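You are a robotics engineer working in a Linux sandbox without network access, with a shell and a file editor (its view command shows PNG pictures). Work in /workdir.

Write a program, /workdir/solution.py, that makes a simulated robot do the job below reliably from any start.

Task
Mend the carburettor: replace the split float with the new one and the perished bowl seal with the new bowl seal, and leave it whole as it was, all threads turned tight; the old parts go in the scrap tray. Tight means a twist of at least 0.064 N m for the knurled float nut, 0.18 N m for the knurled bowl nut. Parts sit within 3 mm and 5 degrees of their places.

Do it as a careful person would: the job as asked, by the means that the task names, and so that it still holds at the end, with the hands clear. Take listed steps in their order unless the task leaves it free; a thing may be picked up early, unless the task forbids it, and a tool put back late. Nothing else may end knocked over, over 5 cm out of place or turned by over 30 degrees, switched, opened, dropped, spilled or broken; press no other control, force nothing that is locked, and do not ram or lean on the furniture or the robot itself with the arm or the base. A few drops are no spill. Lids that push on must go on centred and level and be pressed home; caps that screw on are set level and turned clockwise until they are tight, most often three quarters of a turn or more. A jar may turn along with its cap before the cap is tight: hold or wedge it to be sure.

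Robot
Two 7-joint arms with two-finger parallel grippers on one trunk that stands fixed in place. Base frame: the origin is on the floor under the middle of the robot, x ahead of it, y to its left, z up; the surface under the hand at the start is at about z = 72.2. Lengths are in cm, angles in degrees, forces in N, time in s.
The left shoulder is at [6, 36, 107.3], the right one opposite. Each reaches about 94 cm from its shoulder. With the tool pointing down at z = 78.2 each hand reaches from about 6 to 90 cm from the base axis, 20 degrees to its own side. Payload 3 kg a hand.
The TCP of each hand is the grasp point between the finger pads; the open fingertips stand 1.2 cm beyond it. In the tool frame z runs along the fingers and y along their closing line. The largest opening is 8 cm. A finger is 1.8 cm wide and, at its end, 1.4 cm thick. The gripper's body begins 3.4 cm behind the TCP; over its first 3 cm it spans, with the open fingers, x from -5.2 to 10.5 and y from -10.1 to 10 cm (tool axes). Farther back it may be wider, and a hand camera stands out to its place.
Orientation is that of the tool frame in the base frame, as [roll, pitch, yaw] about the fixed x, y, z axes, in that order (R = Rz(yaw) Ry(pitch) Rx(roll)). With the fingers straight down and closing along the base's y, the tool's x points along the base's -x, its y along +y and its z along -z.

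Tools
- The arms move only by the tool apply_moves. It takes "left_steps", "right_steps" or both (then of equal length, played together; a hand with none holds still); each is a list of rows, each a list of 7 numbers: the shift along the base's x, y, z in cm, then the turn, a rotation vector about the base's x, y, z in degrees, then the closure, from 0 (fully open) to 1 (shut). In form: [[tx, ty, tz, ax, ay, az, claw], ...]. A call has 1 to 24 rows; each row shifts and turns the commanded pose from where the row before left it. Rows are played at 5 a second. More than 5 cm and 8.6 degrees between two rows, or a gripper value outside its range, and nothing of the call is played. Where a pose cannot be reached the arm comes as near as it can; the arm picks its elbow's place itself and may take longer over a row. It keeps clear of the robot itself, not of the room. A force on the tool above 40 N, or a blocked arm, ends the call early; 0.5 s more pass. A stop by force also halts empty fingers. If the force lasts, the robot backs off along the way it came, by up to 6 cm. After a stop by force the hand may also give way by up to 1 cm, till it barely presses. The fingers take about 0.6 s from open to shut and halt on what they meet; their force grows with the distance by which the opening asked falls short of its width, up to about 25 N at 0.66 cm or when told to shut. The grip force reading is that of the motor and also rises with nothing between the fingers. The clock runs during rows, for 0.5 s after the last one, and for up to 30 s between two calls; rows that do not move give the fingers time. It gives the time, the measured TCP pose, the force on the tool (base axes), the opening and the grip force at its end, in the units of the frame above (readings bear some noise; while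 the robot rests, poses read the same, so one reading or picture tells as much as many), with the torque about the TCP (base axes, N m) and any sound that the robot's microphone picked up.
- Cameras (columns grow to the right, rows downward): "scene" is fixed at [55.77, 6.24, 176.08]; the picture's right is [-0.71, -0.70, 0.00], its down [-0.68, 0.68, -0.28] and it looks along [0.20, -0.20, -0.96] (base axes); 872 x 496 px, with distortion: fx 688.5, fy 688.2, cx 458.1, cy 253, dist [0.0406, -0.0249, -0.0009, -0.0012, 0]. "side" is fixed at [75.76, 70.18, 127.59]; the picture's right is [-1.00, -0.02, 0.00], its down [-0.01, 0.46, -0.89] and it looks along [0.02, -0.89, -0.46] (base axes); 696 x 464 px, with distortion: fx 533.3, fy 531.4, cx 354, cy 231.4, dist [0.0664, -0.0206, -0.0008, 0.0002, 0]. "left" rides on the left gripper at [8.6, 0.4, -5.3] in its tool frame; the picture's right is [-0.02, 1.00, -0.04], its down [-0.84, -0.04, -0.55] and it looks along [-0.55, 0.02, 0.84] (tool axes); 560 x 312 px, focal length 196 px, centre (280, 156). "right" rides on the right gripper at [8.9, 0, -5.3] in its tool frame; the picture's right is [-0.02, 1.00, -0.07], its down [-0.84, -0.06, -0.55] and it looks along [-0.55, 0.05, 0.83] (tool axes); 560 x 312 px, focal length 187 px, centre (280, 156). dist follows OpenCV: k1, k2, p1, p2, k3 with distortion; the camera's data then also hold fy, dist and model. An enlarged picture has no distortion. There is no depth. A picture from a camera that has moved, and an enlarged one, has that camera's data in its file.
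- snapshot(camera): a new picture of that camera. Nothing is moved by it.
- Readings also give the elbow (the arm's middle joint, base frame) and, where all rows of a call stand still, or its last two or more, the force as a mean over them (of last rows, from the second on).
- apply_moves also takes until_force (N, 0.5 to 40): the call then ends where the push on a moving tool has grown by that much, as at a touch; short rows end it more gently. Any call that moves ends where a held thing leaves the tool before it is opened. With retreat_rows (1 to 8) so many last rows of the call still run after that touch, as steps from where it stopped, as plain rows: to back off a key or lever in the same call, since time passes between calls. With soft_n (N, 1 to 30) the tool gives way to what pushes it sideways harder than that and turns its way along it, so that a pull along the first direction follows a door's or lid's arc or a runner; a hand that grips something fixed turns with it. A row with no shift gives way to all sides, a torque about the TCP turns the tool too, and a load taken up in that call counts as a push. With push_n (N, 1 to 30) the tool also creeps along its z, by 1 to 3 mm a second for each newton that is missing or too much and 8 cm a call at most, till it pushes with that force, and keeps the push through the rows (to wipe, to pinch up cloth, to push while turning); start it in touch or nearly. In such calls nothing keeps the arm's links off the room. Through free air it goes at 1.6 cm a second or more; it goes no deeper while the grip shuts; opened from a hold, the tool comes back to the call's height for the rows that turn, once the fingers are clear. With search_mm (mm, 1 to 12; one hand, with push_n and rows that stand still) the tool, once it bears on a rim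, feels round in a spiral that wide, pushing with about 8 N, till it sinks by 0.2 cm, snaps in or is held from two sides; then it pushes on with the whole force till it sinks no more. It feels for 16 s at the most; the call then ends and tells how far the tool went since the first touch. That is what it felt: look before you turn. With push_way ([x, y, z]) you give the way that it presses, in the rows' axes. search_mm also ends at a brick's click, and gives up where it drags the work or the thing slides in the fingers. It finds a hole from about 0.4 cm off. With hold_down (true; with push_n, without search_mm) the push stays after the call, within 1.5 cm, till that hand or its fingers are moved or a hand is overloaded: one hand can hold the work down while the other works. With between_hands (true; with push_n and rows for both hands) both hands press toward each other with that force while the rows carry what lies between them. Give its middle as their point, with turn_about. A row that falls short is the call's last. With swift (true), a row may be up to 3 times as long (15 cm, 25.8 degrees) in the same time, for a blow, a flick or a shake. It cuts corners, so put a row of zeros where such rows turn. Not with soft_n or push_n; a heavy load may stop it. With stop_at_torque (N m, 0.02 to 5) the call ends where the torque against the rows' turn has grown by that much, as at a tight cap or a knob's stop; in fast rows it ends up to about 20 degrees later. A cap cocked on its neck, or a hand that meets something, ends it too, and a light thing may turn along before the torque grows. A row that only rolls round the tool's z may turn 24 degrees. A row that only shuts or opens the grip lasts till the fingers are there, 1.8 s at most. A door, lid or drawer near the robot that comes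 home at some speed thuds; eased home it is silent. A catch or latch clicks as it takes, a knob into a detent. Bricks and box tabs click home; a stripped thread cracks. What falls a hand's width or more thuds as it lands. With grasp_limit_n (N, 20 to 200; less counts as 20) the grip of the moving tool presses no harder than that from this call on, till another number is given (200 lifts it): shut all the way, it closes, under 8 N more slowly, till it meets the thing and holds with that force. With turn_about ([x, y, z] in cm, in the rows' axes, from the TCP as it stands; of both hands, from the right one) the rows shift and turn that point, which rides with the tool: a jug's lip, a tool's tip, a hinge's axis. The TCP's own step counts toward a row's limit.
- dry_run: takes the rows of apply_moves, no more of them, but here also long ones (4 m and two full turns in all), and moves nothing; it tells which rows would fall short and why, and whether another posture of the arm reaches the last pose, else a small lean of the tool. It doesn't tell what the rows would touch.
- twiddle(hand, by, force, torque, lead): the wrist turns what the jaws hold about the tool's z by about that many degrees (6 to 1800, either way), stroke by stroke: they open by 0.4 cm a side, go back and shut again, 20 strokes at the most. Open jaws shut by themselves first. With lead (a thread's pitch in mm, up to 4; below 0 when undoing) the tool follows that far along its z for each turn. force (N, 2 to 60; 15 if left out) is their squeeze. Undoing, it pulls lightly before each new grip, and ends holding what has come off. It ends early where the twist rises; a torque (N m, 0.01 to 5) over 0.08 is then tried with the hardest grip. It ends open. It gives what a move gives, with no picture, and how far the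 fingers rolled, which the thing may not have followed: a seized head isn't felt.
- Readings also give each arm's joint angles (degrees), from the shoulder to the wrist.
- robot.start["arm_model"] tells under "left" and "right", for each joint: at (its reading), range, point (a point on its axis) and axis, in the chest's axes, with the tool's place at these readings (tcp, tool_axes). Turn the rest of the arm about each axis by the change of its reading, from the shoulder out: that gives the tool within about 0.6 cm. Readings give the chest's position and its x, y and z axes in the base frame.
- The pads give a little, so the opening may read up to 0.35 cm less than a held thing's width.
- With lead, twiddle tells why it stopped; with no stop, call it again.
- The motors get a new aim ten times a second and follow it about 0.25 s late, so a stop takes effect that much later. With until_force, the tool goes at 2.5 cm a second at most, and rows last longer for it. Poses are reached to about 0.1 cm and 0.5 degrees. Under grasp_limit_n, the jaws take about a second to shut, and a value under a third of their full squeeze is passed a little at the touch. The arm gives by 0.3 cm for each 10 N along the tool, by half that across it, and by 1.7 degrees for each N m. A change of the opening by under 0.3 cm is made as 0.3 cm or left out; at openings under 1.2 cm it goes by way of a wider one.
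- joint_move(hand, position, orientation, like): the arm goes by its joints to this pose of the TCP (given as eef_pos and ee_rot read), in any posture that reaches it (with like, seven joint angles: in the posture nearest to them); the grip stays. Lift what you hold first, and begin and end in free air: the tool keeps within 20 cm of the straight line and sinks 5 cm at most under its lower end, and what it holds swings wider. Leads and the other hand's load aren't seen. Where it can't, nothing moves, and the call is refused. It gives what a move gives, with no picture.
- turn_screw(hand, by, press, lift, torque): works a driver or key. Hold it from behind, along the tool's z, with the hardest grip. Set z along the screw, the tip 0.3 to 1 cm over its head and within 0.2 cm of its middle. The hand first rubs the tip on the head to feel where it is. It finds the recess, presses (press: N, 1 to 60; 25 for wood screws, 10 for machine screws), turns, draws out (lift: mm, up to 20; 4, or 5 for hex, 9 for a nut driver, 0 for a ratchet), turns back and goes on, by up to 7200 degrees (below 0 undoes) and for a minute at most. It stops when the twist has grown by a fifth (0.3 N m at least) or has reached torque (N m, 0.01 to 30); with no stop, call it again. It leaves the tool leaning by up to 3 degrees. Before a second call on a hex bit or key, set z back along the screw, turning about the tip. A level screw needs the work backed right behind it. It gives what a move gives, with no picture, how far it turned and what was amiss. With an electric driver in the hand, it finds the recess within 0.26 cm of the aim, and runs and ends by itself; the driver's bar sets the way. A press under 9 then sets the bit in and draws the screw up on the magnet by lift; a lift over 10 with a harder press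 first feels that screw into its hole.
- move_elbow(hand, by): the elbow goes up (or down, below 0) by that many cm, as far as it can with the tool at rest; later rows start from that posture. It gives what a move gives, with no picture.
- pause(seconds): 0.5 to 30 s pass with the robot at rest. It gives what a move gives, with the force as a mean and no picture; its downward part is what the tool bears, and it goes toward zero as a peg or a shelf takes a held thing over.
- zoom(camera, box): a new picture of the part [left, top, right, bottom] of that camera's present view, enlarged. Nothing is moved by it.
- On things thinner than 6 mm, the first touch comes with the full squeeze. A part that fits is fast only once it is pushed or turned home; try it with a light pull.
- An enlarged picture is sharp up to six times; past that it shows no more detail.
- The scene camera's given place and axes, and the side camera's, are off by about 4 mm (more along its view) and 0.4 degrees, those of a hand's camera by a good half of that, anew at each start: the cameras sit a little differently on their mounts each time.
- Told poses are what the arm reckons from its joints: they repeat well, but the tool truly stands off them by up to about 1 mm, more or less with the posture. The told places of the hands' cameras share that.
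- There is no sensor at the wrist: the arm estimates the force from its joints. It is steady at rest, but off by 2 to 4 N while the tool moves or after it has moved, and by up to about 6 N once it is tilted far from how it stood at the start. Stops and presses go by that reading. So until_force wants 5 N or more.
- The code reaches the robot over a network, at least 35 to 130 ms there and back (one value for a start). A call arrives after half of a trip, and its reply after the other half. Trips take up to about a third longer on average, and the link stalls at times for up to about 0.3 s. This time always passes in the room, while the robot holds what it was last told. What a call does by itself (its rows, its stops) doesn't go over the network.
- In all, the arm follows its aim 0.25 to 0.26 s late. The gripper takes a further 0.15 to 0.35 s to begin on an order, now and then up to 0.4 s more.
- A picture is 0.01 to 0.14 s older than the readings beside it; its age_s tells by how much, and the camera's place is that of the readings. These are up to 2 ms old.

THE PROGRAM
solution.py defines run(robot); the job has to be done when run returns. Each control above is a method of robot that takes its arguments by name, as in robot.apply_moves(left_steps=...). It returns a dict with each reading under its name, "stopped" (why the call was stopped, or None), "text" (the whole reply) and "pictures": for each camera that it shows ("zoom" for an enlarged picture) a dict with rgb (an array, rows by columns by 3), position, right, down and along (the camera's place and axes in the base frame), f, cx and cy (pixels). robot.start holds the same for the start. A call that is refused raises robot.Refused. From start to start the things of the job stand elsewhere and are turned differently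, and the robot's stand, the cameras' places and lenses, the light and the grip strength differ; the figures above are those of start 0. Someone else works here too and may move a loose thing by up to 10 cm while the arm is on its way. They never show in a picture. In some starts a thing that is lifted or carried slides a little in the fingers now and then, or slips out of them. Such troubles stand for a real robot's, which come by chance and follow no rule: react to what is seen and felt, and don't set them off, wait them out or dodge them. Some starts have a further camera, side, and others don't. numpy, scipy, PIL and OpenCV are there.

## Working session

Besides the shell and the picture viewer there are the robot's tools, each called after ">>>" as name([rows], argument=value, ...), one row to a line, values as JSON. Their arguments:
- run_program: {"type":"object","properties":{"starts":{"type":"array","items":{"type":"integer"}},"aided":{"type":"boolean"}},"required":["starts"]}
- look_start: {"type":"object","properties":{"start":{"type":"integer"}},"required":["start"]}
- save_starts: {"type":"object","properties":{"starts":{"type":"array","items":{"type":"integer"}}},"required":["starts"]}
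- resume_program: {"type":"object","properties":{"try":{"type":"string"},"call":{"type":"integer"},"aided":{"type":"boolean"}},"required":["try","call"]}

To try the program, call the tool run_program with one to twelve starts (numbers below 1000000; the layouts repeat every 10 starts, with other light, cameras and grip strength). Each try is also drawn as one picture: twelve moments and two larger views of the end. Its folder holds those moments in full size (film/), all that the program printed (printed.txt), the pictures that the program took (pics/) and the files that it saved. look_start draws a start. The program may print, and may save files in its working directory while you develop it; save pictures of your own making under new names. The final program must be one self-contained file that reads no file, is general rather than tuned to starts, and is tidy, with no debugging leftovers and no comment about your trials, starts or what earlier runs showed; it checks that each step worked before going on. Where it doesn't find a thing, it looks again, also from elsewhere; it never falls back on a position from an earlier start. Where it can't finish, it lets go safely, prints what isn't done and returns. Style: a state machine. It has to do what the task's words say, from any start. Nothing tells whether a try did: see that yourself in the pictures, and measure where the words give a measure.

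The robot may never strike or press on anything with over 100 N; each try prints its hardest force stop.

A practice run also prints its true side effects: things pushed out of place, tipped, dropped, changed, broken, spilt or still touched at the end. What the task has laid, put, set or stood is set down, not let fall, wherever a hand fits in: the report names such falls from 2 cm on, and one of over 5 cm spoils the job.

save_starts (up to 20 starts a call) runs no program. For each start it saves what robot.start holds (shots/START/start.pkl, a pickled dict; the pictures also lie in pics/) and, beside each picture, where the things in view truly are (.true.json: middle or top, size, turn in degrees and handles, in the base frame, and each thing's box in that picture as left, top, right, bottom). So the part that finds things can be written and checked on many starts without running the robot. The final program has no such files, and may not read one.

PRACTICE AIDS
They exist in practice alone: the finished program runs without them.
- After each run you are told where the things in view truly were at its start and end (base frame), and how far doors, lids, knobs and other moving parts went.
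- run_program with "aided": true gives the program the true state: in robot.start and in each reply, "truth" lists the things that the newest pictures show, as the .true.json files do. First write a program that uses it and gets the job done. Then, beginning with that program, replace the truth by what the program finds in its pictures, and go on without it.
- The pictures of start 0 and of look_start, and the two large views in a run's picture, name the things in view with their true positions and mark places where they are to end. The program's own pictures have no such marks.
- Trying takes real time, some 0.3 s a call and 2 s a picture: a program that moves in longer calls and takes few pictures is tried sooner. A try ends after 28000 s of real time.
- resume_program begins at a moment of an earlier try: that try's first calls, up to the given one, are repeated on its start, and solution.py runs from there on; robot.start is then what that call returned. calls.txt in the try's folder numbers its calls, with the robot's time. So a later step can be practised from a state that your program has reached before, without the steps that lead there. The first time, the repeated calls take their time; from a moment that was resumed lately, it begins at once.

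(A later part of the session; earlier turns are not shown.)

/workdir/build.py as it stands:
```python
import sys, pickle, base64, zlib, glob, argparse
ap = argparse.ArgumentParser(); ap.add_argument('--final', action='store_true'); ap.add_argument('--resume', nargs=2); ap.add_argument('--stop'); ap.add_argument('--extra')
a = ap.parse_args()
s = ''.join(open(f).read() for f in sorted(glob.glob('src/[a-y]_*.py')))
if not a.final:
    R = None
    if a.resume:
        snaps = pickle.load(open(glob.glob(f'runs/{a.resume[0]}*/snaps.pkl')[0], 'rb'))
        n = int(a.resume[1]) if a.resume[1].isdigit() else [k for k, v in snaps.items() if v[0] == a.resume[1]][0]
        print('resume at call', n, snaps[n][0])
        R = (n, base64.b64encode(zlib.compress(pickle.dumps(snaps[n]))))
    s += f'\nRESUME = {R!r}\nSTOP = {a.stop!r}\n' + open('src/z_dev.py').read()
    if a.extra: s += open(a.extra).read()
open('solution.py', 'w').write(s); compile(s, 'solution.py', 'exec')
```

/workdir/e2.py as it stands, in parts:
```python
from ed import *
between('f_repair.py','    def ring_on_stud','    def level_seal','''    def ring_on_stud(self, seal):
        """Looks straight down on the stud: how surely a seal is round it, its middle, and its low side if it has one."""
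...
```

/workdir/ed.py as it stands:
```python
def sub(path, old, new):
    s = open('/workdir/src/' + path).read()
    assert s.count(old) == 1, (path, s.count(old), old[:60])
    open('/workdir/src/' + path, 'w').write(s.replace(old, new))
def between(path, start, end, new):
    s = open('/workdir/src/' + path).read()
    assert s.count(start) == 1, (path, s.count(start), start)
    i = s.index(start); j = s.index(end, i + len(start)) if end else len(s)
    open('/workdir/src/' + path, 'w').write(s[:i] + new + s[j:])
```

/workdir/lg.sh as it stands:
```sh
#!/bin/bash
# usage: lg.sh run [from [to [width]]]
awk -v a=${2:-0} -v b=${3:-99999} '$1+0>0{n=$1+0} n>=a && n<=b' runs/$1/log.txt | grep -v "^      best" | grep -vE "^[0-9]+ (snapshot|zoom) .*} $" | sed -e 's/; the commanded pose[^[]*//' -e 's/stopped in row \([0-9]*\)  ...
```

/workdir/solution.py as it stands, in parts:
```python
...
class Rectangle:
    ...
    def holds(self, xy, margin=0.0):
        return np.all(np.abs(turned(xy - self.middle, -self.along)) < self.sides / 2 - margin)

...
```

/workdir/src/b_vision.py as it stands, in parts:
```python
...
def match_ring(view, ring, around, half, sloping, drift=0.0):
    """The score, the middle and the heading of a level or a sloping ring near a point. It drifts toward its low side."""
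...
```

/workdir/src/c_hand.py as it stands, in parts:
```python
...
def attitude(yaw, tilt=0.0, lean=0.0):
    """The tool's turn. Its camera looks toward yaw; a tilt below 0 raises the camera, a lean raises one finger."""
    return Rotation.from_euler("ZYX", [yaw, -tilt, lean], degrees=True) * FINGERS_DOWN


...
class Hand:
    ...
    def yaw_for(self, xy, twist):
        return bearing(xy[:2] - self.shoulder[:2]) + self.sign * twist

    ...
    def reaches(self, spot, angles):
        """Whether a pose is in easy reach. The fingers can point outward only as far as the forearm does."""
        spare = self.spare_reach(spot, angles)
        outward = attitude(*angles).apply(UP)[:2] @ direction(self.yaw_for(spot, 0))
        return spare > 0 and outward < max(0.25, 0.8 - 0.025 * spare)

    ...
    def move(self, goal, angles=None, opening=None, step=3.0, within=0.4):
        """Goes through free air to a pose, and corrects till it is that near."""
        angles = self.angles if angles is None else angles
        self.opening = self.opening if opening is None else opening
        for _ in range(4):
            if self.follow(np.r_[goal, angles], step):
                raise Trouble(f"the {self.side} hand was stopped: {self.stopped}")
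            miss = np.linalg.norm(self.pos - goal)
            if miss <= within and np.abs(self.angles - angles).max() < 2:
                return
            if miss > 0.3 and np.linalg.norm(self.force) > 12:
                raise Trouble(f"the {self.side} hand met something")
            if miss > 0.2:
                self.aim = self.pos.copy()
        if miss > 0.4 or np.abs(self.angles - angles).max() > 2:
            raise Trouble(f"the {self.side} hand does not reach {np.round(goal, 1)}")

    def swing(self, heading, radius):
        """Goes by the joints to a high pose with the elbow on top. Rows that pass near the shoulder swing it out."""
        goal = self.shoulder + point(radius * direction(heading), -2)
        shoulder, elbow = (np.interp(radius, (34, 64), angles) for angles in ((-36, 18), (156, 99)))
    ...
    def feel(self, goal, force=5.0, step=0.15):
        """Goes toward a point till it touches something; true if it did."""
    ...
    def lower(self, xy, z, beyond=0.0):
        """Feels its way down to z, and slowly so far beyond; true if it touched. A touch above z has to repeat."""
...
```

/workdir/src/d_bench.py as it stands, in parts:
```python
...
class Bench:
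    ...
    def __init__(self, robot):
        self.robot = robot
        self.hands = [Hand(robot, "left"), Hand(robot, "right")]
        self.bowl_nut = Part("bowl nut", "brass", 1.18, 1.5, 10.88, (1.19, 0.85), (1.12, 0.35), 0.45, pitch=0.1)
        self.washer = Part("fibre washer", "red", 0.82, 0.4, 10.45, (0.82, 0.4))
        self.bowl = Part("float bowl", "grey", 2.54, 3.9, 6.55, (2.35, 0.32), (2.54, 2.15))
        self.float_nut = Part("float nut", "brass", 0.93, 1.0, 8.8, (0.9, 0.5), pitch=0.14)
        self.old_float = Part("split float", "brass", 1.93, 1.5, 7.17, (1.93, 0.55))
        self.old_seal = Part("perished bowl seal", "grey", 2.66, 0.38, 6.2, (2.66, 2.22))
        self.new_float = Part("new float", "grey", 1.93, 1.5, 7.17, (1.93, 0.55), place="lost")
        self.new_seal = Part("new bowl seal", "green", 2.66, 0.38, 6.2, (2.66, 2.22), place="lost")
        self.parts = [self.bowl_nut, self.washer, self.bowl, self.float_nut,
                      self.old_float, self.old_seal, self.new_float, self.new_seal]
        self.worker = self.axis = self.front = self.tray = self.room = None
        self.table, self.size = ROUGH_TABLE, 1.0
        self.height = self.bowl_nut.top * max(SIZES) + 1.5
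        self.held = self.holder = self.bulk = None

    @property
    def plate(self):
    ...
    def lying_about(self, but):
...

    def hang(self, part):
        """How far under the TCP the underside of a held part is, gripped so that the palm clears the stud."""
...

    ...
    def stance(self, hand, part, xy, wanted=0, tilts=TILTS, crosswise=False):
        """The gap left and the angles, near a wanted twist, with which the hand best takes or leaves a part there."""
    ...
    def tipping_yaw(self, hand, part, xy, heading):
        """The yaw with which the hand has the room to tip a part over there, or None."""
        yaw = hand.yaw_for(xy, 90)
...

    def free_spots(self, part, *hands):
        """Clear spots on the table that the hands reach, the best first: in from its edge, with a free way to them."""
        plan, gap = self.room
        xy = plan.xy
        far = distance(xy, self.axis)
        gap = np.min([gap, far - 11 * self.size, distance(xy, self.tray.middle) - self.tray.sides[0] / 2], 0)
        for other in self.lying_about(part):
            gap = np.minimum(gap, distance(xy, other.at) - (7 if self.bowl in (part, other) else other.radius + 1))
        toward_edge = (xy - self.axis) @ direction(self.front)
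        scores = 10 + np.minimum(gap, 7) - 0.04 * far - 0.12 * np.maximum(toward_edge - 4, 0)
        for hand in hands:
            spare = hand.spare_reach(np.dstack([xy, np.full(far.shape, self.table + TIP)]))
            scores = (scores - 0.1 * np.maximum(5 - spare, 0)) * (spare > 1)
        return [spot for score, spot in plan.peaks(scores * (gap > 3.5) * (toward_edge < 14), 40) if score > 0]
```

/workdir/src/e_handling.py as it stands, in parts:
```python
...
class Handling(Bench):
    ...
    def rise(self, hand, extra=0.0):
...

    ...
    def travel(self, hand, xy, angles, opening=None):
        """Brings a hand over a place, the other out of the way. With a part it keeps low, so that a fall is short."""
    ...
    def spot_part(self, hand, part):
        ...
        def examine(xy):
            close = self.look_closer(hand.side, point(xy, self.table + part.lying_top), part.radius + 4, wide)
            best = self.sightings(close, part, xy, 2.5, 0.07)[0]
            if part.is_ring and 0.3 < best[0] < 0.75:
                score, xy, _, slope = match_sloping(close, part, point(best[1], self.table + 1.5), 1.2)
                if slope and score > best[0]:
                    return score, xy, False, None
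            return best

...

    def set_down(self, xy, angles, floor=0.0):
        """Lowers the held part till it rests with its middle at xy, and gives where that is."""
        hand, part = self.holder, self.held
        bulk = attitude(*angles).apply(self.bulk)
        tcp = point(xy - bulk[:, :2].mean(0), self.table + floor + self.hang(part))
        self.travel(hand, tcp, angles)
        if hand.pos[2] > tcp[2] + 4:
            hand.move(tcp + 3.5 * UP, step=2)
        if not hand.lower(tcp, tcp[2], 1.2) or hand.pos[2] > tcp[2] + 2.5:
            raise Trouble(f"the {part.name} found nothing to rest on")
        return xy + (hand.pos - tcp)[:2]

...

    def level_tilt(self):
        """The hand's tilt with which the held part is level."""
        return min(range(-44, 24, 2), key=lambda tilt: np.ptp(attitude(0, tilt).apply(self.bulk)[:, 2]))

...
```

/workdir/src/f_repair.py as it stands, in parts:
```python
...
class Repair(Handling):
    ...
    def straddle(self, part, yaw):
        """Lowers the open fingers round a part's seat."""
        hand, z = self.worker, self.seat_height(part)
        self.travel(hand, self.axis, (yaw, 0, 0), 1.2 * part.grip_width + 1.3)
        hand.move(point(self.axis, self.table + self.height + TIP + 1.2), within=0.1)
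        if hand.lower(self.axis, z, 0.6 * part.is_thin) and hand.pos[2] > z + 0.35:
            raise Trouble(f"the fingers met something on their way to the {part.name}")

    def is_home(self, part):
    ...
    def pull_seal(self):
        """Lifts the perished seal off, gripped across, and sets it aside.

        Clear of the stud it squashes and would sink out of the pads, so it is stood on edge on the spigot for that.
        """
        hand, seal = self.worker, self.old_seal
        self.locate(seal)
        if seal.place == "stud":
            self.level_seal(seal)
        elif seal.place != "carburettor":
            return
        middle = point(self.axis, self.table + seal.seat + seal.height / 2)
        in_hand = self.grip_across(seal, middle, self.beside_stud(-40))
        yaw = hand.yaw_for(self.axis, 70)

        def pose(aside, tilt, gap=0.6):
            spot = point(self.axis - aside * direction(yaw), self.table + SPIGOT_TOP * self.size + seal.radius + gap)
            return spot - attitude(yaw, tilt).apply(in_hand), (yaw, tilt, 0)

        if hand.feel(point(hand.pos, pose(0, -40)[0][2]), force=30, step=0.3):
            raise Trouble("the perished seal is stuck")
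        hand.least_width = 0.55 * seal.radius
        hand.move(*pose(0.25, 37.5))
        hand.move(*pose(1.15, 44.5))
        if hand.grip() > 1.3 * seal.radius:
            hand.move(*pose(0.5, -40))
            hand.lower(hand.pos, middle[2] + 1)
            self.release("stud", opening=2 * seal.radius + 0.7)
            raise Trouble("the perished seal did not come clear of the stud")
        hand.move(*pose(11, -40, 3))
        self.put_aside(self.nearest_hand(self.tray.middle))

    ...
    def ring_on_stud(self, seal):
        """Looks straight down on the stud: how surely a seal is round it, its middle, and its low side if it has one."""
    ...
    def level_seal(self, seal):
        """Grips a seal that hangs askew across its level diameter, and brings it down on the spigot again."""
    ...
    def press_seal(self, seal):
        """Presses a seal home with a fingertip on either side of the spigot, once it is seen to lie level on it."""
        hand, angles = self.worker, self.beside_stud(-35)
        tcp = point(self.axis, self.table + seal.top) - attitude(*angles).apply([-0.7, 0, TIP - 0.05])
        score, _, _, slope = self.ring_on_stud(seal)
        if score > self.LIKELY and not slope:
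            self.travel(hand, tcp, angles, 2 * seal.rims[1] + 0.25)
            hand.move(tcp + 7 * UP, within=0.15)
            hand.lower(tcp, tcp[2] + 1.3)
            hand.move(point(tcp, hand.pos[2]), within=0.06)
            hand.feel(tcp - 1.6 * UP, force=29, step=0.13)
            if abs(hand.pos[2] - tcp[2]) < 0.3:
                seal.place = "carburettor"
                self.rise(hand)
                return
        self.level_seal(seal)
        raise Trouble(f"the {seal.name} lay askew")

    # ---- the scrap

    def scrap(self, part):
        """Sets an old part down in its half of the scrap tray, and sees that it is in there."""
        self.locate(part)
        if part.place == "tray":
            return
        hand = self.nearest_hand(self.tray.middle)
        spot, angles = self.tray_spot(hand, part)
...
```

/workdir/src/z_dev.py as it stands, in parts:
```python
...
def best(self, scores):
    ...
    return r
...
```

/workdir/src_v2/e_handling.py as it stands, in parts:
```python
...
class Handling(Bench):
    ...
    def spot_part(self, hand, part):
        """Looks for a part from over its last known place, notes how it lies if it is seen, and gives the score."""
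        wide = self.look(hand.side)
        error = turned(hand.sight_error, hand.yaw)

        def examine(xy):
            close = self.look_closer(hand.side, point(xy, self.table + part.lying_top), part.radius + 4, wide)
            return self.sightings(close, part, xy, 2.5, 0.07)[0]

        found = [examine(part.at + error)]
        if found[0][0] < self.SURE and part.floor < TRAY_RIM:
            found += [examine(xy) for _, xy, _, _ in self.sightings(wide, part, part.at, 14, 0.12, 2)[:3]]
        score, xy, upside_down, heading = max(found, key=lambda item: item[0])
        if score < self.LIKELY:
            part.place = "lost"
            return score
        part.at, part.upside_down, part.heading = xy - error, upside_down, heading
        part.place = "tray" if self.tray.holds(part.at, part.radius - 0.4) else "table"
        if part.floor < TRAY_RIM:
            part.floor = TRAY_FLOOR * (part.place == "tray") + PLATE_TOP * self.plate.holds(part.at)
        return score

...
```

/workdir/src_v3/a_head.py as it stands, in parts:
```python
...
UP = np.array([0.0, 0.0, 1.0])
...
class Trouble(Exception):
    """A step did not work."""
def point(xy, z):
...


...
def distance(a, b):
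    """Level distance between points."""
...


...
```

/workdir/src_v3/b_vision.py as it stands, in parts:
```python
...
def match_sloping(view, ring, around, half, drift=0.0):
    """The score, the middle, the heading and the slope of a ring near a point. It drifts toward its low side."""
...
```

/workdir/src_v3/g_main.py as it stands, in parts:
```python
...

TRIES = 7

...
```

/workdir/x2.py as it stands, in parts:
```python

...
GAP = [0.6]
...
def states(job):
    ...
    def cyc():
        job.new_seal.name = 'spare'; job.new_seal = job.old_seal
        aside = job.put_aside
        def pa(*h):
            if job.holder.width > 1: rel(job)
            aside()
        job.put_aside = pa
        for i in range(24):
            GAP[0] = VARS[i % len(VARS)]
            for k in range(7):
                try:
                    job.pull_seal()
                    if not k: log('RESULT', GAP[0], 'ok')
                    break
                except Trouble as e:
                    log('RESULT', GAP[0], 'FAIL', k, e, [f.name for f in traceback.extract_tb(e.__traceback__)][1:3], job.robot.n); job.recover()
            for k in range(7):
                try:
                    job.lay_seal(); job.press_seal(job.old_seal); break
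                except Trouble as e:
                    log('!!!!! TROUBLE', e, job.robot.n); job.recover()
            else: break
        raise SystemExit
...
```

```bash
cd /workdir && python3 an6.py 047; ./lg.sh 047_start0 469 474 200; ./lg.sh 047_start0 685 690 200; ./lg.sh 047_start26 1066 1074 200
```

```text
163
047_start0/ 468 w3.3 hand1.08 aside0.54 t79 z-0.12 hz0.41  ->  w3.7 hand1.21 aside0.44 t85 z-0.12 hz0.50
047_start0/ 684 w3.3 hand1.10 aside0.24 t105 z-0.12 hz0.31  ->  w4.9 hand1.10 aside0.14 t109 z-0.12 hz0.36
047_start0/ 1161 w2.3 hand1.16 aside0.94 t93 z-0.12 hz0.01  ->  w4.6 hand1.11 aside0.44 t107 z-0.02 hz0.01
047_start0/ 1367 w3.2 hand1.15 aside0.34 t103 z-0.12 hz-0.04  ->  w5.0 hand1.13 aside0.34 t103 z-0.12 hz-0.03
047_start13 756 w2.5 hand1.09 aside1.16 t85 z-0.19 hz0.24  ->  w5.6 hand1.08 aside0.76 t76 z-0.19 hz0.33
047_start26 381 w2.6 hand1.04 aside1.05 t86 z-0.22 hz0.15  ->  w0.9 hand1.05 aside-1.11 t29 z-3.52 hz0.12
047_start26 1071 w2.6 hand1.15 aside1.16 t83 z-0.12 hz0.39  ->  w5.4 hand1.15 aside0.75 t75 z-0.22 hz0.44
047_start4/ 510 w4.5 hand0.98 aside-0.08 t63 z-0.13 hz0.06  ->  w5.5 hand1.00 aside-0.08 t59 z-0.13 hz0.06
047_start4/ 1091 w3.3 hand1.15 aside0.54 t88 z-0.03 hz0.12  ->  w0.9 hand1.17 aside-0.37 t72 z-0.23 hz0.19
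[[ 5.40e-01  6.40e-01  8.20e-01  1.03e+00  1.16e+00  1.56e+00]
 [ 7.60e+01  8.10e+01  8.40e+01  8.80e+01  9.27e+01  1.06e+02]
 [-2.60e-01 -2.20e-01 -2.10e-01 -1.20e-01 -3.00e-02  8.00e-02]
 [ 2.50e-01  4.00e-01  7.10e-01  9.80e-01  1.16e+00  1.70e+00]]
469 grip<pull_seal<cyc R n1 d[0,0,0] o0.0  p [71.03,-15.87,82.52] a [88,44.5,0.2] F [-4,-2.8,5.6] w 3.71   [OS [71.1,-15.1,81.9] t85 y-7]
470 move<pull_seal<cyc R n11 d[0.09,0.46,0.1] o0.0  p [71.14,-15.31,82.54] a [87.9,-39.8,-0.3] F [-1.2,-0.6,-1.7] w 5.09   [OS [71.1,-15.6,81.6] t5 y-45]
471 feel<lower<pull_seal R n12 d[-0,0.02,-2.98] o0.0 uf5.0 p [71.2,-15.29,80.49] a [88.2,-40,0.2] F [-0.2,0.4,1.5] w 5.09 r10 TOUCH[OS [71.2,-15.6,79.5] t5 y-45]
472 feel<lower<pull_seal R n7 d[-0.06,-0.02,-0.91] o0.0 uf5.0 p [71.2,-15.28,80.49] a [88.2,-40,0.2] F [-0.5,-0.3,1.7] w 5.09 r3 TOUCH
473 grip<release<pull_seal R n1 d[0,0,0] o6.0  p [71.2,-15.28,80.49] a [88.2,-40,0.2] F [-0.4,-0.3,1.4] w 6.1   [OS [71.4,-15.3,78.9] t31 y-39]
RESULT 0.6 FAIL 0 the perished seal did not come clear of the stud ['pull_seal'] 473
474 feel<recover<cyc R n8 d[0,0,3] o6.0 uf20 p [71.2,-15.27,83.57] a [88.2,-40,0.2] F [-1.6,-1.3,-1.3] w 6.1  
685 grip<pull_seal<cyc R n1 d[0,0,0] o0.0  p [71.08,-15.76,82.38] a [88.2,44.3,-0] F [0.6,0.2,2.1] w 4.9   [OS [71.1,-14.8,81.9] t109 y-166]
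686 move<pull_seal<cyc R n11 d[0.09,0.35,0.25] o0.0  p [71.17,-15.38,82.59] a [88.3,-39.9,0.2] F [-0.5,0.2,0.3] w 5.06   [OS [71.1,-15.7,81.6] t167 y-136]
687 feel<lower<pull_seal R n13 d[0.01,0.02,-3.02] o0.0 uf5.0 p [71.12,-15.44,81.08] a [88.3,-40,0.3] F [-1.6,0.2,1.6] w 5.06 r8 TOUCH[OS [71.1,-15.7,80.1] t167 y-136]
688 feel<lower<pull_seal R n11 d[0.05,0.06,-1.5] o0.0 uf5.0 p [71.12,-15.44,81.04] a [88.3,-40,0.3] F [-1.3,-0.2,1.1] w 5.06 r3 TOUCH[OS [71.1,-15.7,80.1] t168 y-136]
689 grip<release<pull_seal R n1 d[0,0,0] o6.0  p [71.12,-15.44,81.04] a [88.3,-40,0.3] F [-1.6,-0.1,0.9] w 6.06   [OS [71.9,-15.3,78.7] t136 y-130]
RESULT 0.6 FAIL 0 the perished seal did not come clear of the stud ['pull_seal'] 689
690 feel<recover<cyc R n8 d[0,0,3] o6.0 uf20 p [71.13,-15.41,84.06] a [88.3,-40,0.3] F [-1.1,0,-0.8] w 6.06  
1066 feel<lower<grip_across R n24 d[0.01,0.03,-5.99] o6.6 uf5.0 p [74.86,-1.02,80.76] a [124.1,-40.1,0.1] F [-0.4,0.4,-0.8] w 6.61  
1067 feel<lower<grip_across R n4 d[0,0.01,-1] o6.6 uf5.0 p [74.85,-0.97,79.72] a [124.1,-40.1,0.2] F [-0.7,0.1,-0.1] w 6.61  
1068 grip<hold<grip_across R n1 d[0,0,0] o0.0  p [74.86,-0.96,79.74] a [124.1,-40.1,0.1] F [-1.2,-0.1,0.7] w 5.69   [OS [74.7,-0.9,79.7] t0 y32]
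1069 feel<pull_seal<cyc R n15 d[-0,0.01,4.37] o0.0 uf30 p [74.9,-1.05,84.11] a [124.1,-40.1,0.1] F [-0.2,-0.2,-1.2] w 5.69   [OS [74.8,-0.9,84.1] t3 y32]
1070 move<pull_seal<cyc R n14 d[-0.08,0.06,-0.12] o0.0  p [74.68,-0.96,84.03] a [96.9,37.7,0.2] F [0.7,-1.9,0.8] w 5.69   [OS [74.7,-1,84.3] t74 y7]
1071 move<pull_seal<cyc R n1 d[0.17,-0.86,-0.01] o0.0  p [74.91,-1.9,84.01] a [97.2,44.5,-0.1] F [-0.6,-1.9,1.1] w 2.56 r1 the held thing left the tool[OS [75,-1.9,83.5] t83 y7]
1072 grip<pull_seal<cyc R n1 d[0,0,0] o0.0  p [74.9,-1.9,84.06] a [97.1,44.5,0] F [-1.4,-2.3,2.9] w 5.36   [OS [74.9,-1.5,83.4] t75 y4]
1073 move<pull_seal<cyc R n11 d[-0.04,0.43,0.08] o0.0  p [75.04,-1.55,84.29] a [96.6,-26.7,-0.9] F [12.8,5.8,-1.3] w 0.94 right hand out of reach,approached as far as the arm can: row 10 (row 10: the 
RESULT 0.6 FAIL 0 the part slipped out of the fingers ['pull_seal','move'] 1073
1074 grip<release<recover R n1 d[0,0,0] o1.8  p [75.07,-1.55,84.3] a [96.3,-27,-1.4] F [-0.2,0.9,-1.1] w 1.87   [OS [73.8,-1.1,79.8] t47 y-51]
```

```bash
cd /workdir && cat > e3.py <<'E'
from ed import *
sub('f_repair.py','''        if seal.place == "stud":
            self.level_seal(seal)
        elif''','''        if seal.place == "stud":
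            self.press_seal(seal)
        elif''')
sub('f_repair.py','gap=0.6):','gap=0.75):')
between('f_repair.py','        hand.move(*pose(1.15, 44.5))','        hand.move(*pose(11, -40, 3))','''        for aside in (1.2, 2.0):
            if hand.width > 1.5 * seal.radius:
                hand.move(*pose(aside * self.size, 44.5))
''')
between('f_repair.py','        score, _, _, slope = self.ring_on_stud(seal)','    # ---- the scrap','''        for _ in range(4):
            score, _, heading = self.ring_on_stud(seal)
            if score > 0.5 and heading is None:
                self.travel(hand, tcp, angles, 2 * seal.rims[1] + 0.25)
                hand.move(tcp + 7 * UP, within=0.15)
                hand.lower(tcp, tcp[2] + 1.3)
                hand.move(point(tcp, hand.pos[2]), within=0.06)
                hand.feel(tcp - 1.6 * UP, force=29, step=0.13)
                if abs(hand.pos[2] - tcp[2]) < 0.3:
                    seal.place = "carburettor"
                    self.rise(hand)
                    return
            self.level_seal(seal)
        raise Trouble(f"the {seal.name} lies askew")

''')
sub('f_repair.py','''        for _ in range(4):
            score, _, heading = self.ring_on_stud(seal)
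            if score > 0.5 and heading is None:''','''        for least_score in (0.5, 0.45, 0.4, 0.3):
            score, _, heading = self.ring_on_stud(seal)
            if score > least_score and heading is None:''')
# B
sub('e_handling.py','''            if part.is_ring and 0.3 < best[0] < 0.75:
                score, xy, _, slope = match_sloping(close, part, point(best[1], self.table + 1.5), 1.2)
                if slope and score > best[0]:
                    return score, xy, False, None''','''            if part.is_ring and 0.3 < best[0] < 0.75:
                score, xy, _ = match_ring(close, part, point(best[1], self.table + 1.5), 1.2, True)
                if score > best[0] and all(distance(xy, other.at) > 2 for other in self.lying_about(part)):
                    return score, xy, False, None''')
sub('e_handling.py','''            raise Trouble(f"the fingers met something on their way to the {part.name}")
        if crosswise:''','''            part.place = "lost"
            raise Trouble(f"the fingers met something on their way to the {part.name}")
        if crosswise:''')
# A, C
between('e_handling.py','    def set_down','    def level_tilt','''    def resting_tcp(self, xy, angles, floor=0.0):
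        """Where the TCP is when the held part rests with its middle at xy."""
        offset = attitude(*angles).apply(self.bulk)[:, :2].mean(0)
        return point(xy - offset, self.table + floor + self.hang(self.held))

    def set_down(self, xy, angles, floor=0.0):
        """Lowers the held part till it rests with its middle at xy, and gives where that is."""
        hand, tcp = self.holder, self.resting_tcp(xy, angles, floor)
        self.shunned.append(xy)
        self.travel(hand, tcp, angles)
        if hand.pos[2] > tcp[2] + 4:
            hand.move(tcp + 3.5 * UP, step=2)
        if not hand.lower(tcp, tcp[2], 1.2) or hand.pos[2] > tcp[2] + 2.5:
            raise Trouble(f"the {self.held.name} found nothing to rest on")
        self.shunned.pop()
        return xy + (hand.pos - tcp)[:2]

    def resting_place(self, *hands):
        """A spot for the held part and the angles to leave it with. One that is not upright gets room to be tipped."""
        hand, part = self.holder, self.held
        for spot in self.free_spots(part, hand, *hands):
            if part.is_upright:
                gap, angles = self.stance(hand, part, spot, hand.twist, [self.level_tilt()])
                if (gap > 1 and hand.reaches(self.resting_tcp(spot, angles), angles)
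                        and all(self.stance(other, part, spot, 0, [0], not part.is_ring)[0] > 1.3 for other in hands)):
                    return spot, angles
            elif all(self.tipping_yaw(hand, part, spot, hand.yaw_for(spot, twist)) is not None for twist in (75, 105)):
                return spot, (hand.yaw_for(spot, 90 * (hand.width > part.grip_width - 0.3)), 0, 0)
        raise Trouble(f"there is no room on the table for the {part.name}")

''')
sub('d_bench.py','''        self.held = self.holder = self.bulk = None
''','''        self.held = self.holder = self.bulk = None
        self.shunned = []
''')
sub('d_bench.py','''        for hand in hands:
            spare =''','''        scores -= sum(3 * (distance(xy, spot) < 4) for spot in self.shunned)
        for hand in hands:
            spare =''')
sub('g_main.py','TRIES = 7','TRIES = 9')
E
python3 e3.py; ./lg.sh 047_start9 317 350 170 | grep -v "swing\|snapshot"
```

```text
317 move<pull_seal<cyc L n1 d[-0.08,0.86,0.06] o0.0  p [73.7,14.82,81.34] a [-88.5,44.6,0.2] F [-4.5,0,-2] w 0.97   [OS [75.6,13.9,81.5] t35 y-148]
RESULT 0.2 FAIL 0 the part slipped out of the fingers ['pull_seal','move'] 317
318 grip<release<recover L n1 d[0,0,0] o1.9  p [73.66,14.83,81.34] a [-89.3,44.8,0.8] F [-1.6,-0.6,0.4] w 1.85   [OS [75,13.7,79.4] t46 y-141]
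319 feel<recover<cyc L n8 d[-0.02,-0.01,2.97] o1.9 uf20 p [73.73,14.82,84.43] a [-88.1,44.6,-0.1] F [-1.4,-1.9,-0.6] w 1.85   [OS [74.8,13.9,77.8] t46 y-130]
320 move<rise<recover L n2 d[0.04,-0,4.31] o1.9  p [73.78,14.87,88.68] a [-88,44.6,-0.2] F [-1,-0.4,-1] w 1.85  
321 travel<ring_on_stud<search_carburettor L n16 d[-2.32,-4.5,0.01] o8.0  p [71.47,10.39,88.75] a [-124,-35,0.1] F [-0.6,-2.3,1.2] w 8.01  
  RING 0.47 [74.07,13.84] (0,40)
324 travel<look_for<search_table L n19 d[2.25,4.45,-0.02] o8.0  p [73.69,14.69,88.66] a [-17.1,0.1,0] F [-1.4,-0.9,-0.4] w 8.01  
  SPOT OS 0.17 lost [73.7,14.82] floor 0.0  None
329 move<rise<park L n3 d[-0,-0.06,6.02] o8.0  p [73.72,14.67,94.69] a [-17.1,0.1,0] F [-2.1,-1.1,1.9] w 8.01  
336 travel<look_for<search_table R n13 d[7.5,3.99,-16.61] o8.0  p [69.2,-2.58,88.76] a [74.5,-0,-0.2] F [-1,-0.2,0.5] w 8.01  
  RING 0.64 [70.75,-3.1] (280,40)
  SPOT OS 0.64 table [70.75,-3.1] floor 0.0  None
339 move<rise<park R n3 d[-0.01,-0.01,5.97] o8.0  p [69.21,-2.59,94.72] a [74.5,-0,-0.2] F [-1.3,0.4,0.9] w 8.01  
342 travel<approach<pick L n8 d[11.06,-6.1,-16.61] o2.5  p [72.06,-0.75,88.72] a [-30.9,0.1,0] F [-2.1,-1.8,0.5] w 2.46  
  RING 0.61 [70.56,-2.98] (220,24)
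  RING 0.6 [70.56,-2.99] (220,24)
  SPOT OS 0.61 table [70.41,-2.62] floor 0.0  None
347 move<pick<shift L n7 d[-0.33,0.42,-12.94] o2.5  p [71.84,-0.38,75.74] a [-30.9,0.3,0] F [-1.5,-1.3,-0.6] w 2.46  
348 feel<lower<lower L n12 d[-0.05,-0.01,-2.89] o2.5 uf5.0 p [71.84,-0.35,73.85] a [-30.9,0.2,0] F [-1.3,-2,-1.1] w 2.46 r11 TOUCH
349 feel<lower<lower L n7 d[-0.1,-0.05,-0.98] o2.5 uf5.0 p [71.8,-0.43,73.86] a [-30.9,0.2,0] F [-1.7,-1.9,-1.1] w 2.46 r4 TOUCH[new float [70.8,-2.7,71.8] t0 y-96]
!!!!! TROUBLE the fingers met something on their way to the OS 349
350 feel<recover<cyc L n8 d[0,0,3] o2.5 uf20 p [71.74,-0.35,76.9] a [-30.9,0.3,0] F [-2.1,-2.1,-0.9] w 2.46  
```

```bash
cd /workdir && cat > e4.py <<'E'
from ed import *
sub('e_handling.py','''            if part.is_ring and 0.3 < best[0] < 0.75:
                score, xy, _ = match_ring(close, part, point(best[1], self.table + 1.5), 1.2, True)
                if score > best[0] and all(distance(xy, other.at) > 2 for other in self.lying_about(part)):''','''            may_lean = self.tray.holds(best[1], -3) or distance(best[1], self.axis) < 8
            if part.is_ring and may_lean and 0.3 < best[0] < 0.75:
                score, xy, _ = match_ring(close, part, point(best[1], self.table + 1.5), 1.2, True)
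                if score > best[0]:''')
E
python3 e4.py; sed -i 's/^VARS = .*/VARS = [0.75, 0.95]/; s/range(24)/range(16)/; s/            aside()/            aside(*h)/' x2.py; python3 build.py --extra x2.py && sed -i 's/def pose(aside, tilt, gap=0.75)/def pose(aside, tilt, gap=GAP[0])/' solution.py && grep -c "gap=GAP" solution.py; python3 -m pyflakes solution.py 2>/dev/null | head
```

```text
1
```

>>> run_program(starts=[0,1,2,3,4,5,7,9,10,13,18,26], aided=true)

```text
start 0: the program ran to its end; ended at 1770 s after 962 calls; force stops 0; side effects: none; picture: runs/048_start0/film.png
truly, at the start (base frame, cm): new bowl seal middle [72.4, -37.3, 72.4], turned -91.0 degrees; new float middle [78.5, -31.0, 73.0], turned -96.0 degrees; float bowl middle [71.2, -14.6, 80.7], turned -105.0 degrees; knurled bowl nut middle [71.2, -14.6, 83.9], turned 50.0 degrees; perished bowl seal middle [71.2, -14.6, 78.6], turned -105.0 degrees; carb scrap top [88.2, 11.3, 72.6], turned -113.0 degrees
truly, at the end (base frame, cm): new bowl seal middle [72.4, -37.3, 72.4], turned -91.0 degrees; new float middle [78.5, -31.0, 73.0], turned -96.0 degrees; float bowl middle [71.6, 3.3, 74.1], turned -92.0 degrees; fibre washer middle [61.7, -40.2, 72.4], turned -127.0 degrees; knurled float nut middle [67.2, -47.2, 72.7], turned -71.0 degrees; knurled bowl nut middle [63.7, -31.1, 73.0], turned 30.0 degrees; split float middle [85.6, 8.9, 73.3], turned -144.0 degrees; perished bowl seal middle [71.3, -14.7, 78.6], turned -8.0 degrees; carb scrap top [88.2, 11.3, 72.6], turned -113.0 degrees; leaflet middle [104.8, -11.9, 85.1], turned -111.0 degrees; scrap tray middle [88.2, 11.3, 73.3], turned -113.0 degrees
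213 Trouble in 'scrap the split float': the fingers shut to 0.0 cm instead of on the split float
real 2152

start 1: the program ran to its end; ended at 1829 s after 946 calls; force stops 0; side effects: none; picture: runs/048_start1/film.png
truly, at the start (base frame, cm): new bowl seal middle [79.2, -23.8, 71.6], turned -63.0 degrees; new float middle [70.2, -28.8, 72.2], turned -82.0 degrees; float bowl middle [74.6, -3.4, 80.2], turned -95.0 degrees; knurled bowl nut middle [74.6, -3.4, 83.5], turned -95.0 degrees; perished bowl seal middle [74.6, -3.4, 78.0], turned -95.0 degrees; carb scrap top [84.7, 21.8, 71.8], turned -111.0 degrees; scrap tray middle [84.7, 21.8, 72.5], turned -111.0 degrees; leaflet middle [100.5, -18.2, 84.2], turned -84.0 degrees
truly, at the end (base frame, cm): new bowl seal middle [79.2, -23.8, 71.6], turned -63.0 degrees; new float middle [70.2, -28.8, 72.2], turned -82.0 degrees; float bowl middle [66.7, -43.0, 73.5], turned -127.0 degrees; fibre washer middle [78.1, -35.0, 71.6], turned -119.0 degrees; knurled float nut middle [80.7, -43.5, 71.9], turned -66.0 degrees; knurled bowl nut middle [65.7, -19.5, 72.2], turned 27.0 degrees; split float middle [82.2, 19.0, 72.6], turned -55.0 degrees; perished bowl seal middle [74.7, -3.4, 78.0], turned 119.0 degrees; carb scrap top [84.7, 21.8, 71.8], turned -111.0 degrees; leaflet middle [100.5, -18.2, 84.2], turned -84.0 degrees; scrap tray middle [84.7, 21.8, 72.5], turned -111.0 degrees
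real 2262

start 2: the program ran to its end; ended at 1714 s after 871 calls; force stops 0; side effects: none; picture: runs/048_start2/film.png
truly, at the start (base frame, cm): new bowl seal middle [72.9, -16.9, 72.5], turned -98.0 degrees; new float middle [75.3, 0.1, 73.1], turned -109.0 degrees; float bowl middle [73.9, 9.5, 81.3], turned -87.0 degrees; fibre washer middle [73.9, 9.5, 83.5], turned -87.0 degrees; knurled bowl nut middle [73.9, 9.5, 84.7], turned -17.0 degrees; perished bowl seal middle [73.9, 9.5, 79.0], turned -87.0 degrees; carb scrap top [81.5, 40.5, 72.8], turned -74.0 degrees
truly, at the end (base frame, cm): new bowl seal middle [72.9, -16.9, 72.5], turned -98.0 degrees; new float middle [75.3, 0.1, 73.1], turned -109.0 degrees; float bowl middle [67.2, 50.3, 74.4], turned -62.0 degrees; fibre washer middle [66.2, 36.3, 72.5], turned -66.0 degrees; knurled float nut middle [66.5, -7.7, 72.8], turned 48.0 degrees; knurled bowl nut middle [68.6, 27.2, 73.1], turned 112.0 degrees; split float middle [80.6, 36.8, 73.6], turned 131.0 degrees; perished bowl seal middle [73.8, 9.5, 79.0], turned 71.0 degrees; carb scrap top [81.5, 40.5, 72.8], turned -74.0 degrees; leaflet middle [106.2, 9.8, 86.7], turned -99.0 degrees; scrap tray middle [81.5, 40.5, 73.5], turned -74.0 degrees
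real 2092

start 3: the program ran to its end; ended at 1818 s after 907 calls; force stops 0; side effects: none; picture: runs/048_start3/film.png
truly, at the start (base frame, cm): new bowl seal middle [68.9, -19.8, 73.1], turned -70.0 degrees; new float middle [67.4, -6.0, 73.7], turned -85.0 degrees; float bowl middle [72.3, 8.7, 82.4], turned -88.0 degrees; fibre washer middle [72.3, 8.7, 84.8], turned -88.0 degrees; knurled bowl nut middle [72.3, 8.7, 85.9], turned 173.0 degrees; perished bowl seal middle [72.3, 8.7, 80.0], turned -88.0 degrees; carb scrap top [79.0, 36.0, 73.2], turned -102.0 degrees
truly, at the end (base frame, cm): new bowl seal middle [68.9, -19.8, 73.1], turned -70.0 degrees; new float middle [67.4, -6.0, 73.7], turned -85.0 degrees; float bowl middle [80.4, 53.5, 75.0], turned -13.0 degrees; fibre washer middle [66.8, 49.0, 73.1], turned -54.0 degrees; knurled float nut middle [63.0, 35.5, 73.4], turned 0.0 degrees; knurled bowl nut middle [63.4, 26.0, 73.7], turned 104.0 degrees; split float middle [77.7, 32.7, 74.1], turned 109.0 degrees; perished bowl seal middle [72.4, 8.6, 80.0], turned -98.0 degrees; carb scrap top [79.0, 36.0, 73.2], turned -102.0 degrees; leaflet middle [103.7, 13.0, 85.4], turned -74.0 degrees; scrap tray middle [79.0, 36.0, 73.9], turned -102.0 degrees
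real 1975

start 4: the program ran to its end; ended at 1720 s after 885 calls; force stops 0; side effects: none; picture: runs/048_start4/film.png
truly, at the start (base frame, cm): new bowl seal middle [73.2, -4.2, 72.9], turned -104.0 degrees; new float middle [78.4, 13.4, 73.5], turned -132.0 degrees; float bowl middle [72.4, 20.6, 81.8], turned -79.0 degrees; knurled bowl nut middle [72.4, 20.6, 85.1], turned 38.0 degrees; perished bowl seal middle [72.4, 20.6, 79.5], turned -79.0 degrees; carb scrap top [75.2, 51.0, 73.1], turned -67.0 degrees; scrap tray middle [75.2, 51.0, 73.7], turned -67.0 degrees
truly, at the end (base frame, cm): new bowl seal middle [73.2, -4.2, 72.9], turned -104.0 degrees; new float middle [78.4, 13.4, 73.5], turned -132.0 degrees; float bowl middle [63.9, 63.7, 74.8], turned 20.0 degrees; fibre washer middle [59.9, 46.7, 72.9], turned -55.0 degrees; knurled float nut middle [64.8, 3.1, 73.2], turned 113.0 degrees; knurled bowl nut middle [64.9, 38.1, 73.5], turned -119.0 degrees; split float middle [74.4, 47.2, 73.9], turned 137.0 degrees; perished bowl seal middle [72.5, 20.6, 79.5], turned 41.0 degrees; carb scrap top [75.2, 51.0, 73.1], turned -67.0 degrees; leaflet middle [100.1, 18.8, 85.8], turned -79.0 degrees; scrap tray middle [75.2, 51.0, 73.7], turned -67.0 degrees
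real 1759

start 5: the program ran to its end; ended at 1688 s after 918 calls; force stops 1, the hardest at 40 N; side effects: none; picture: runs/048_start5/film.png
truly, at the start (base frame, cm): new bowl seal middle [77.1, -29.1, 72.7], turned -109.0 degrees; new float middle [64.2, -29.9, 73.3], turned -91.0 degrees; float bowl middle [74.0, -7.5, 81.5], turned -99.0 degrees; fibre washer middle [74.0, -7.5, 83.8], turned -99.0 degrees; knurled bowl nut middle [74.0, -7.5, 84.8], turned -99.0 degrees; perished bowl seal middle [74.0, -7.5, 79.3], turned -99.0 degrees; carb scrap top [88.2, 16.1, 72.9], turned -88.0 degrees; scrap tray middle [88.2, 16.1, 73.7], turned -88.0 degrees
truly, at the end (base frame, cm): new bowl seal middle [77.1, -29.1, 72.7], turned -109.0 degrees; new float middle [64.2, -29.9, 73.3], turned -91.0 degrees; float bowl middle [66.2, 9.7, 74.6], turned -89.0 degrees; fibre washer middle [80.3, -39.9, 72.7], turned -124.0 degrees; knurled float nut middle [64.9, -45.3, 73.0], turned 14.0 degrees; knurled bowl nut middle [71.4, -38.4, 73.3], turned -62.0 degrees; split float middle [87.4, 12.6, 73.8], turned -92.0 degrees; perished bowl seal middle [74.0, -7.5, 79.3], turned -62.0 degrees; carb scrap top [88.2, 16.1, 72.9], turned -88.0 degrees; leaflet middle [104.0, -11.5, 86.0], turned -107.0 degrees; scrap tray middle [88.2, 16.1, 73.7], turned -88.0 degrees
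113 Trouble in 'take off the bowl': the part slipped out of the fingers
real 1829

start 7: the program ran to its end; ended at 1849 s after 944 calls; force stops 1, the hardest at 40 N; side effects: none; picture: runs/048_start7/film.png
truly, at the start (base frame, cm): new bowl seal middle [73.5, -24.8, 73.2], turned -85.0 degrees; new float middle [65.0, -23.9, 73.8], turned -87.0 degrees; float bowl middle [72.6, -8.5, 82.5], turned -99.0 degrees; fibre washer middle [72.6, -8.5, 85.0], turned -99.0 degrees; knurled bowl nut middle [72.6, -8.5, 86.1], turned 164.0 degrees; perished bowl seal middle [72.6, -8.5, 80.1], turned -99.0 degrees; carb scrap top [87.3, 18.7, 73.3], turned -83.0 degrees
truly, at the end (base frame, cm): new bowl seal middle [73.5, -24.8, 73.2], turned -85.0 degrees; new float middle [65.0, -23.9, 73.8], turned -87.0 degrees; float bowl middle [62.1, -47.8, 75.1], turned -133.0 degrees; fibre washer middle [75.0, -39.3, 73.2], turned -124.0 degrees; knurled float nut middle [78.0, -47.8, 73.5], turned 3.0 degrees; knurled bowl nut middle [67.0, -34.3, 73.8], turned 61.0 degrees; split float middle [85.2, 15.8, 74.2], turned -35.0 degrees; perished bowl seal middle [72.6, -8.5, 80.1], turned 156.0 degrees; carb scrap top [87.3, 18.7, 73.3], turned -83.0 degrees; leaflet middle [97.2, -19.8, 85.2], turned -110.0 degrees; scrap tray middle [87.3, 18.7, 74.0], turned -83.0 degrees
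real 2005

start 9: the program ran to its end; ended at 1893 s after 910 calls; force stops 0; side effects: none; picture: runs/048_start9/film.png
truly, at the start (base frame, cm): new bowl seal middle [80.2, -4.8, 71.2], turned -112.0 degrees; new float middle [70.8, -2.6, 71.8], turned -96.0 degrees; float bowl middle [73.7, 13.8, 80.0], turned -84.0 degrees; fibre washer middle [73.7, 13.8, 82.3], turned -84.0 degrees; knurled bowl nut middle [73.7, 13.8, 83.4], turned -76.0 degrees; perished bowl seal middle [73.7, 13.8, 77.7], turned -84.0 degrees; carb scrap top [81.5, 43.9, 71.4], turned -90.0 degrees
truly, at the end (base frame, cm): new bowl seal middle [80.2, -4.8, 71.2], turned -112.0 degrees; new float middle [70.8, -2.6, 71.8], turned -96.0 degrees; float bowl middle [67.0, 54.8, 73.1], turned -49.0 degrees; fibre washer middle [64.9, 40.8, 71.2], turned -65.0 degrees; knurled float nut middle [59.9, 26.3, 71.5], turned 83.0 degrees; knurled bowl nut middle [66.9, 31.4, 71.8], turned -162.0 degrees; split float middle [79.9, 39.9, 72.2], turned 115.0 degrees; perished bowl seal middle [73.8, 13.8, 77.7], turned 159.0 degrees; carb scrap top [81.5, 43.9, 71.4], turned -90.0 degrees; leaflet middle [104.4, 12.4, 83.3], turned -70.0 degrees; scrap tray middle [81.5, 43.9, 72.1], turned -90.0 degrees
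real 1931

start 10: the program ran to its end; ended at 1789 s after 924 calls; force stops 0; side effects: none; picture: runs/048_start10/film.png
truly, at the start (base frame, cm): new bowl seal middle [72.4, -37.3, 72.4], turned -91.0 degrees; new float middle [78.5, -31.0, 73.0], turned -96.0 degrees; float bowl middle [71.2, -14.6, 80.7], turned -105.0 degrees; knurled bowl nut middle [71.2, -14.6, 83.9], turned 50.0 degrees; perished bowl seal middle [71.2, -14.6, 78.6], turned -105.0 degrees; carb scrap top [88.2, 11.3, 72.6], turned -113.0 degrees
truly, at the end (base frame, cm): new bowl seal middle [72.4, -37.3, 72.4], turned -91.0 degrees; new float middle [78.5, -31.0, 73.0], turned -96.0 degrees; float bowl middle [71.8, 3.5, 74.1], turned -91.0 degrees; fibre washer middle [61.8, -39.0, 72.4], turned -125.0 degrees; knurled float nut middle [66.8, -46.6, 72.7], turned -70.0 degrees; knurled bowl nut middle [61.8, -30.0, 73.0], turned 102.0 degrees; split float middle [85.4, 8.8, 73.3], turned -113.0 degrees; perished bowl seal middle [71.2, -14.6, 78.6], turned -166.0 degrees; carb scrap top [88.2, 11.3, 72.6], turned -113.0 degrees; leaflet middle [104.8, -11.9, 85.1], turned -111.0 degrees; scrap tray middle [88.2, 11.3, 73.3], turned -113.0 degrees
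real 2149

start 13: the program ran to its end; ended at 1893 s after 934 calls; force stops 0; side effects: none; picture: runs/048_start13/film.png
truly, at the start (base frame, cm): new bowl seal middle [68.9, -19.8, 73.1], turned -70.0 degrees; new float middle [67.4, -6.0, 73.7], turned -85.0 degrees; float bowl middle [72.3, 8.7, 82.4], turned -88.0 degrees; fibre washer middle [72.3, 8.7, 84.8], turned -88.0 degrees; knurled bowl nut middle [72.3, 8.7, 85.9], turned 173.0 degrees; perished bowl seal middle [72.3, 8.7, 80.0], turned -88.0 degrees; carb scrap top [78.9, 36.0, 73.2], turned -102.0 degrees
truly, at the end (base frame, cm): new bowl seal middle [68.9, -19.8, 73.1], turned -70.0 degrees; new float middle [67.4, -6.0, 73.7], turned -85.0 degrees; float bowl middle [75.7, 60.2, 75.0], turned -47.0 degrees; fibre washer middle [66.7, 49.2, 73.1], turned -54.0 degrees; knurled float nut middle [62.3, 35.8, 73.4], turned 0.0 degrees; knurled bowl nut middle [64.3, 26.2, 73.7], turned 85.0 degrees; split float middle [77.4, 32.6, 74.1], turned 109.0 degrees; perished bowl seal middle [72.3, 8.6, 80.0], turned 153.0 degrees; carb scrap top [78.9, 36.0, 73.2], turned -102.0 degrees; leaflet middle [103.7, 13.0, 85.4], turned -74.0 degrees; scrap tray middle [78.9, 36.0, 73.9], turned -102.0 degrees
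real 1932

start 18: the program ran to its end; ended at 1813 s after 933 calls; force stops 1, the hardest at 44 N; side effects: none; picture: runs/048_start18/film.png
truly, at the start (base frame, cm): new bowl seal middle [68.2, -29.1, 71.7], turned -69.0 degrees; new float middle [84.3, -12.5, 72.3], turned -110.0 degrees; float bowl middle [73.8, 0.5, 80.6], turned -95.0 degrees; knurled bowl nut middle [73.8, 0.5, 83.9], turned -95.0 degrees; perished bowl seal middle [73.8, 0.5, 78.3], turned -95.0 degrees; carb scrap top [84.0, 27.1, 71.9], turned -103.0 degrees
truly, at the end (base frame, cm): new bowl seal middle [68.2, -29.1, 71.7], turned -69.0 degrees; new float middle [84.3, -12.5, 72.3], turned -110.0 degrees; float bowl middle [72.7, 41.5, 73.6], turned -62.0 degrees; fibre washer middle [68.2, 28.0, 71.7], turned -75.0 degrees; knurled float nut middle [60.2, -12.5, 72.0], turned 152.0 degrees; knurled bowl nut middle [67.7, 18.5, 72.3], turned -30.0 degrees; split float middle [81.6, 24.3, 72.7], turned 101.0 degrees; perished bowl seal middle [73.8, 0.5, 78.3], turned 72.0 degrees; carb scrap top [84.0, 27.1, 71.9], turned -103.0 degrees; leaflet middle [104.4, -9.4, 85.5], turned -90.0 degrees; scrap tray middle [84.0, 27.1, 72.6], turned -103.0 degrees
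real 1959

start 26: the program ran to its end; ended at 1771 s after 899 calls; force stops 1, the hardest at 44 N; side effects: none; picture: runs/048_start26/film.png
truly, at the start (base frame, cm): new bowl seal middle [70.4, -26.7, 73.0], turned -88.0 degrees; new float middle [78.1, -20.3, 73.6], turned -144.0 degrees; float bowl middle [74.8, -0.8, 82.1], turned -95.0 degrees; fibre washer middle [74.8, -0.8, 84.4], turned -95.0 degrees; knurled bowl nut middle [74.8, -0.8, 85.6], turned 88.0 degrees; perished bowl seal middle [74.8, -0.8, 79.7], turned -95.0 degrees; carb scrap top [85.9, 28.4, 73.1], turned -92.0 degrees; scrap tray middle [85.9, 28.4, 73.8], turned -92.0 degrees
truly, at the end (base frame, cm): new bowl seal middle [70.4, -26.7, 73.0], turned -88.0 degrees; new float middle [78.1, -20.3, 73.6], turned -144.0 degrees; float bowl middle [63.6, 14.2, 74.9], turned -81.0 degrees; fibre washer middle [78.9, -33.4, 73.0], turned -120.0 degrees; knurled float nut middle [82.0, -42.4, 73.3], turned 162.0 degrees; knurled bowl nut middle [64.6, -17.3, 73.6], turned -149.0 degrees; split float middle [83.5, 24.9, 74.0], turned -40.0 degrees; perished bowl seal middle [74.8, -0.8, 79.7], turned -98.0 degrees; carb scrap top [85.9, 28.4, 73.1], turned -92.0 degrees; leaflet middle [103.0, -9.6, 86.1], turned -98.0 degrees; scrap tray middle [85.9, 28.4, 73.8], turned -92.0 degrees
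real 1903
```

```bash
cd /workdir && cat runs/048_*/log.txt | grep RESULT | cut -c1-60 | sort | uniq -c; grep -n "FAIL\|TROUBLE" runs/048_*/log.txt | cut -c1-200 | head -40; for s in 5 7 18 26; do echo == $s; grep -i "40 N\|overload\|above" runs/048_start$s/log.txt | cut -c1-420; done
```

```text
      1 RESULT 0.75 FAIL 0 the right hand does not reach [65.3 12.5 
     95 RESULT 0.75 ok
     96 RESULT 0.95 ok
runs/048_start0/log.txt:245:!!!!! TROUBLE scrap the split float the fingers shut to 0.0 cm instead of on the split float
runs/048_start1/log.txt:265:RESULT 0.75 FAIL 0 the right hand does not reach [65.3 12.5 72.7] ['pull_seal', 'pa'] 230
runs/048_start1/log.txt:841:!!!!! TROUBLE the fingers shut to 0.0 cm instead of on the perished bowl seal 723
runs/048_start13/log.txt:771:!!!!! TROUBLE the fingers shut to 0.0 cm instead of on the perished bowl seal 665
runs/048_start18/log.txt:832:!!!!! TROUBLE the part slipped out of the fingers 719
runs/048_start3/log.txt:243:!!!!! TROUBLE the part slipped out of the fingers 207
runs/048_start5/log.txt:134:!!!!! TROUBLE take off the bowl the part slipped out of the fingers
runs/048_start7/log.txt:322:!!!!! TROUBLE the part slipped out of the fingers 275
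runs/048_start7/log.txt:404:!!!!! TROUBLE the part slipped out of the fingers 341
runs/048_start7/log.txt:424:!!!!! TROUBLE the fingers met something on their way to the perished bowl seal 357
runs/048_start9/log.txt:648:!!!!! TROUBLE the fingers shut to 0.0 cm instead of on the perished bowl seal 556
== 5
872 1605.9 feel<press_seal<cyc R n22 d[-0.02, 0.01, -2.86] o4.9 {'until_force': 29} p [73.99, -7.38, 80.98] a [122.0, -35.1, 0.0] F [-0.8, -0.2, 1.8] w 4.9 g 0.1 q [46, 57, -23, 78, -21, 50, -75] stopped in row 19 (right hand): the force on the tool passed its limit at 40 N (the readings are from after the stop); the commanded pose is now the measured on  [perished bowl seal [74.0, -7.4, 79.3] t0 y-62.0]
== 7
234 438.8 feel<lower<lay_seal R n5 d[-0.03, 0.0, -1.1] o0.0 {'until_force': 5.0} p [69.94, -9.55, 82.15] a [112.5, -0.0, -12.9] F [-0.7, 0.1, 1.9] w 0.43 g 38.3 q [23, 40, 0, 104, 0, 24, -90] stopped in row 5 (right hand): the force on the tool passed its limit at 40 N (the readings are from after the stop); the commanded pose is now the measured one  [perished bowl seal [72.6, -8.5, 81.7] t13 y-22.0]
== 18
== 26
```

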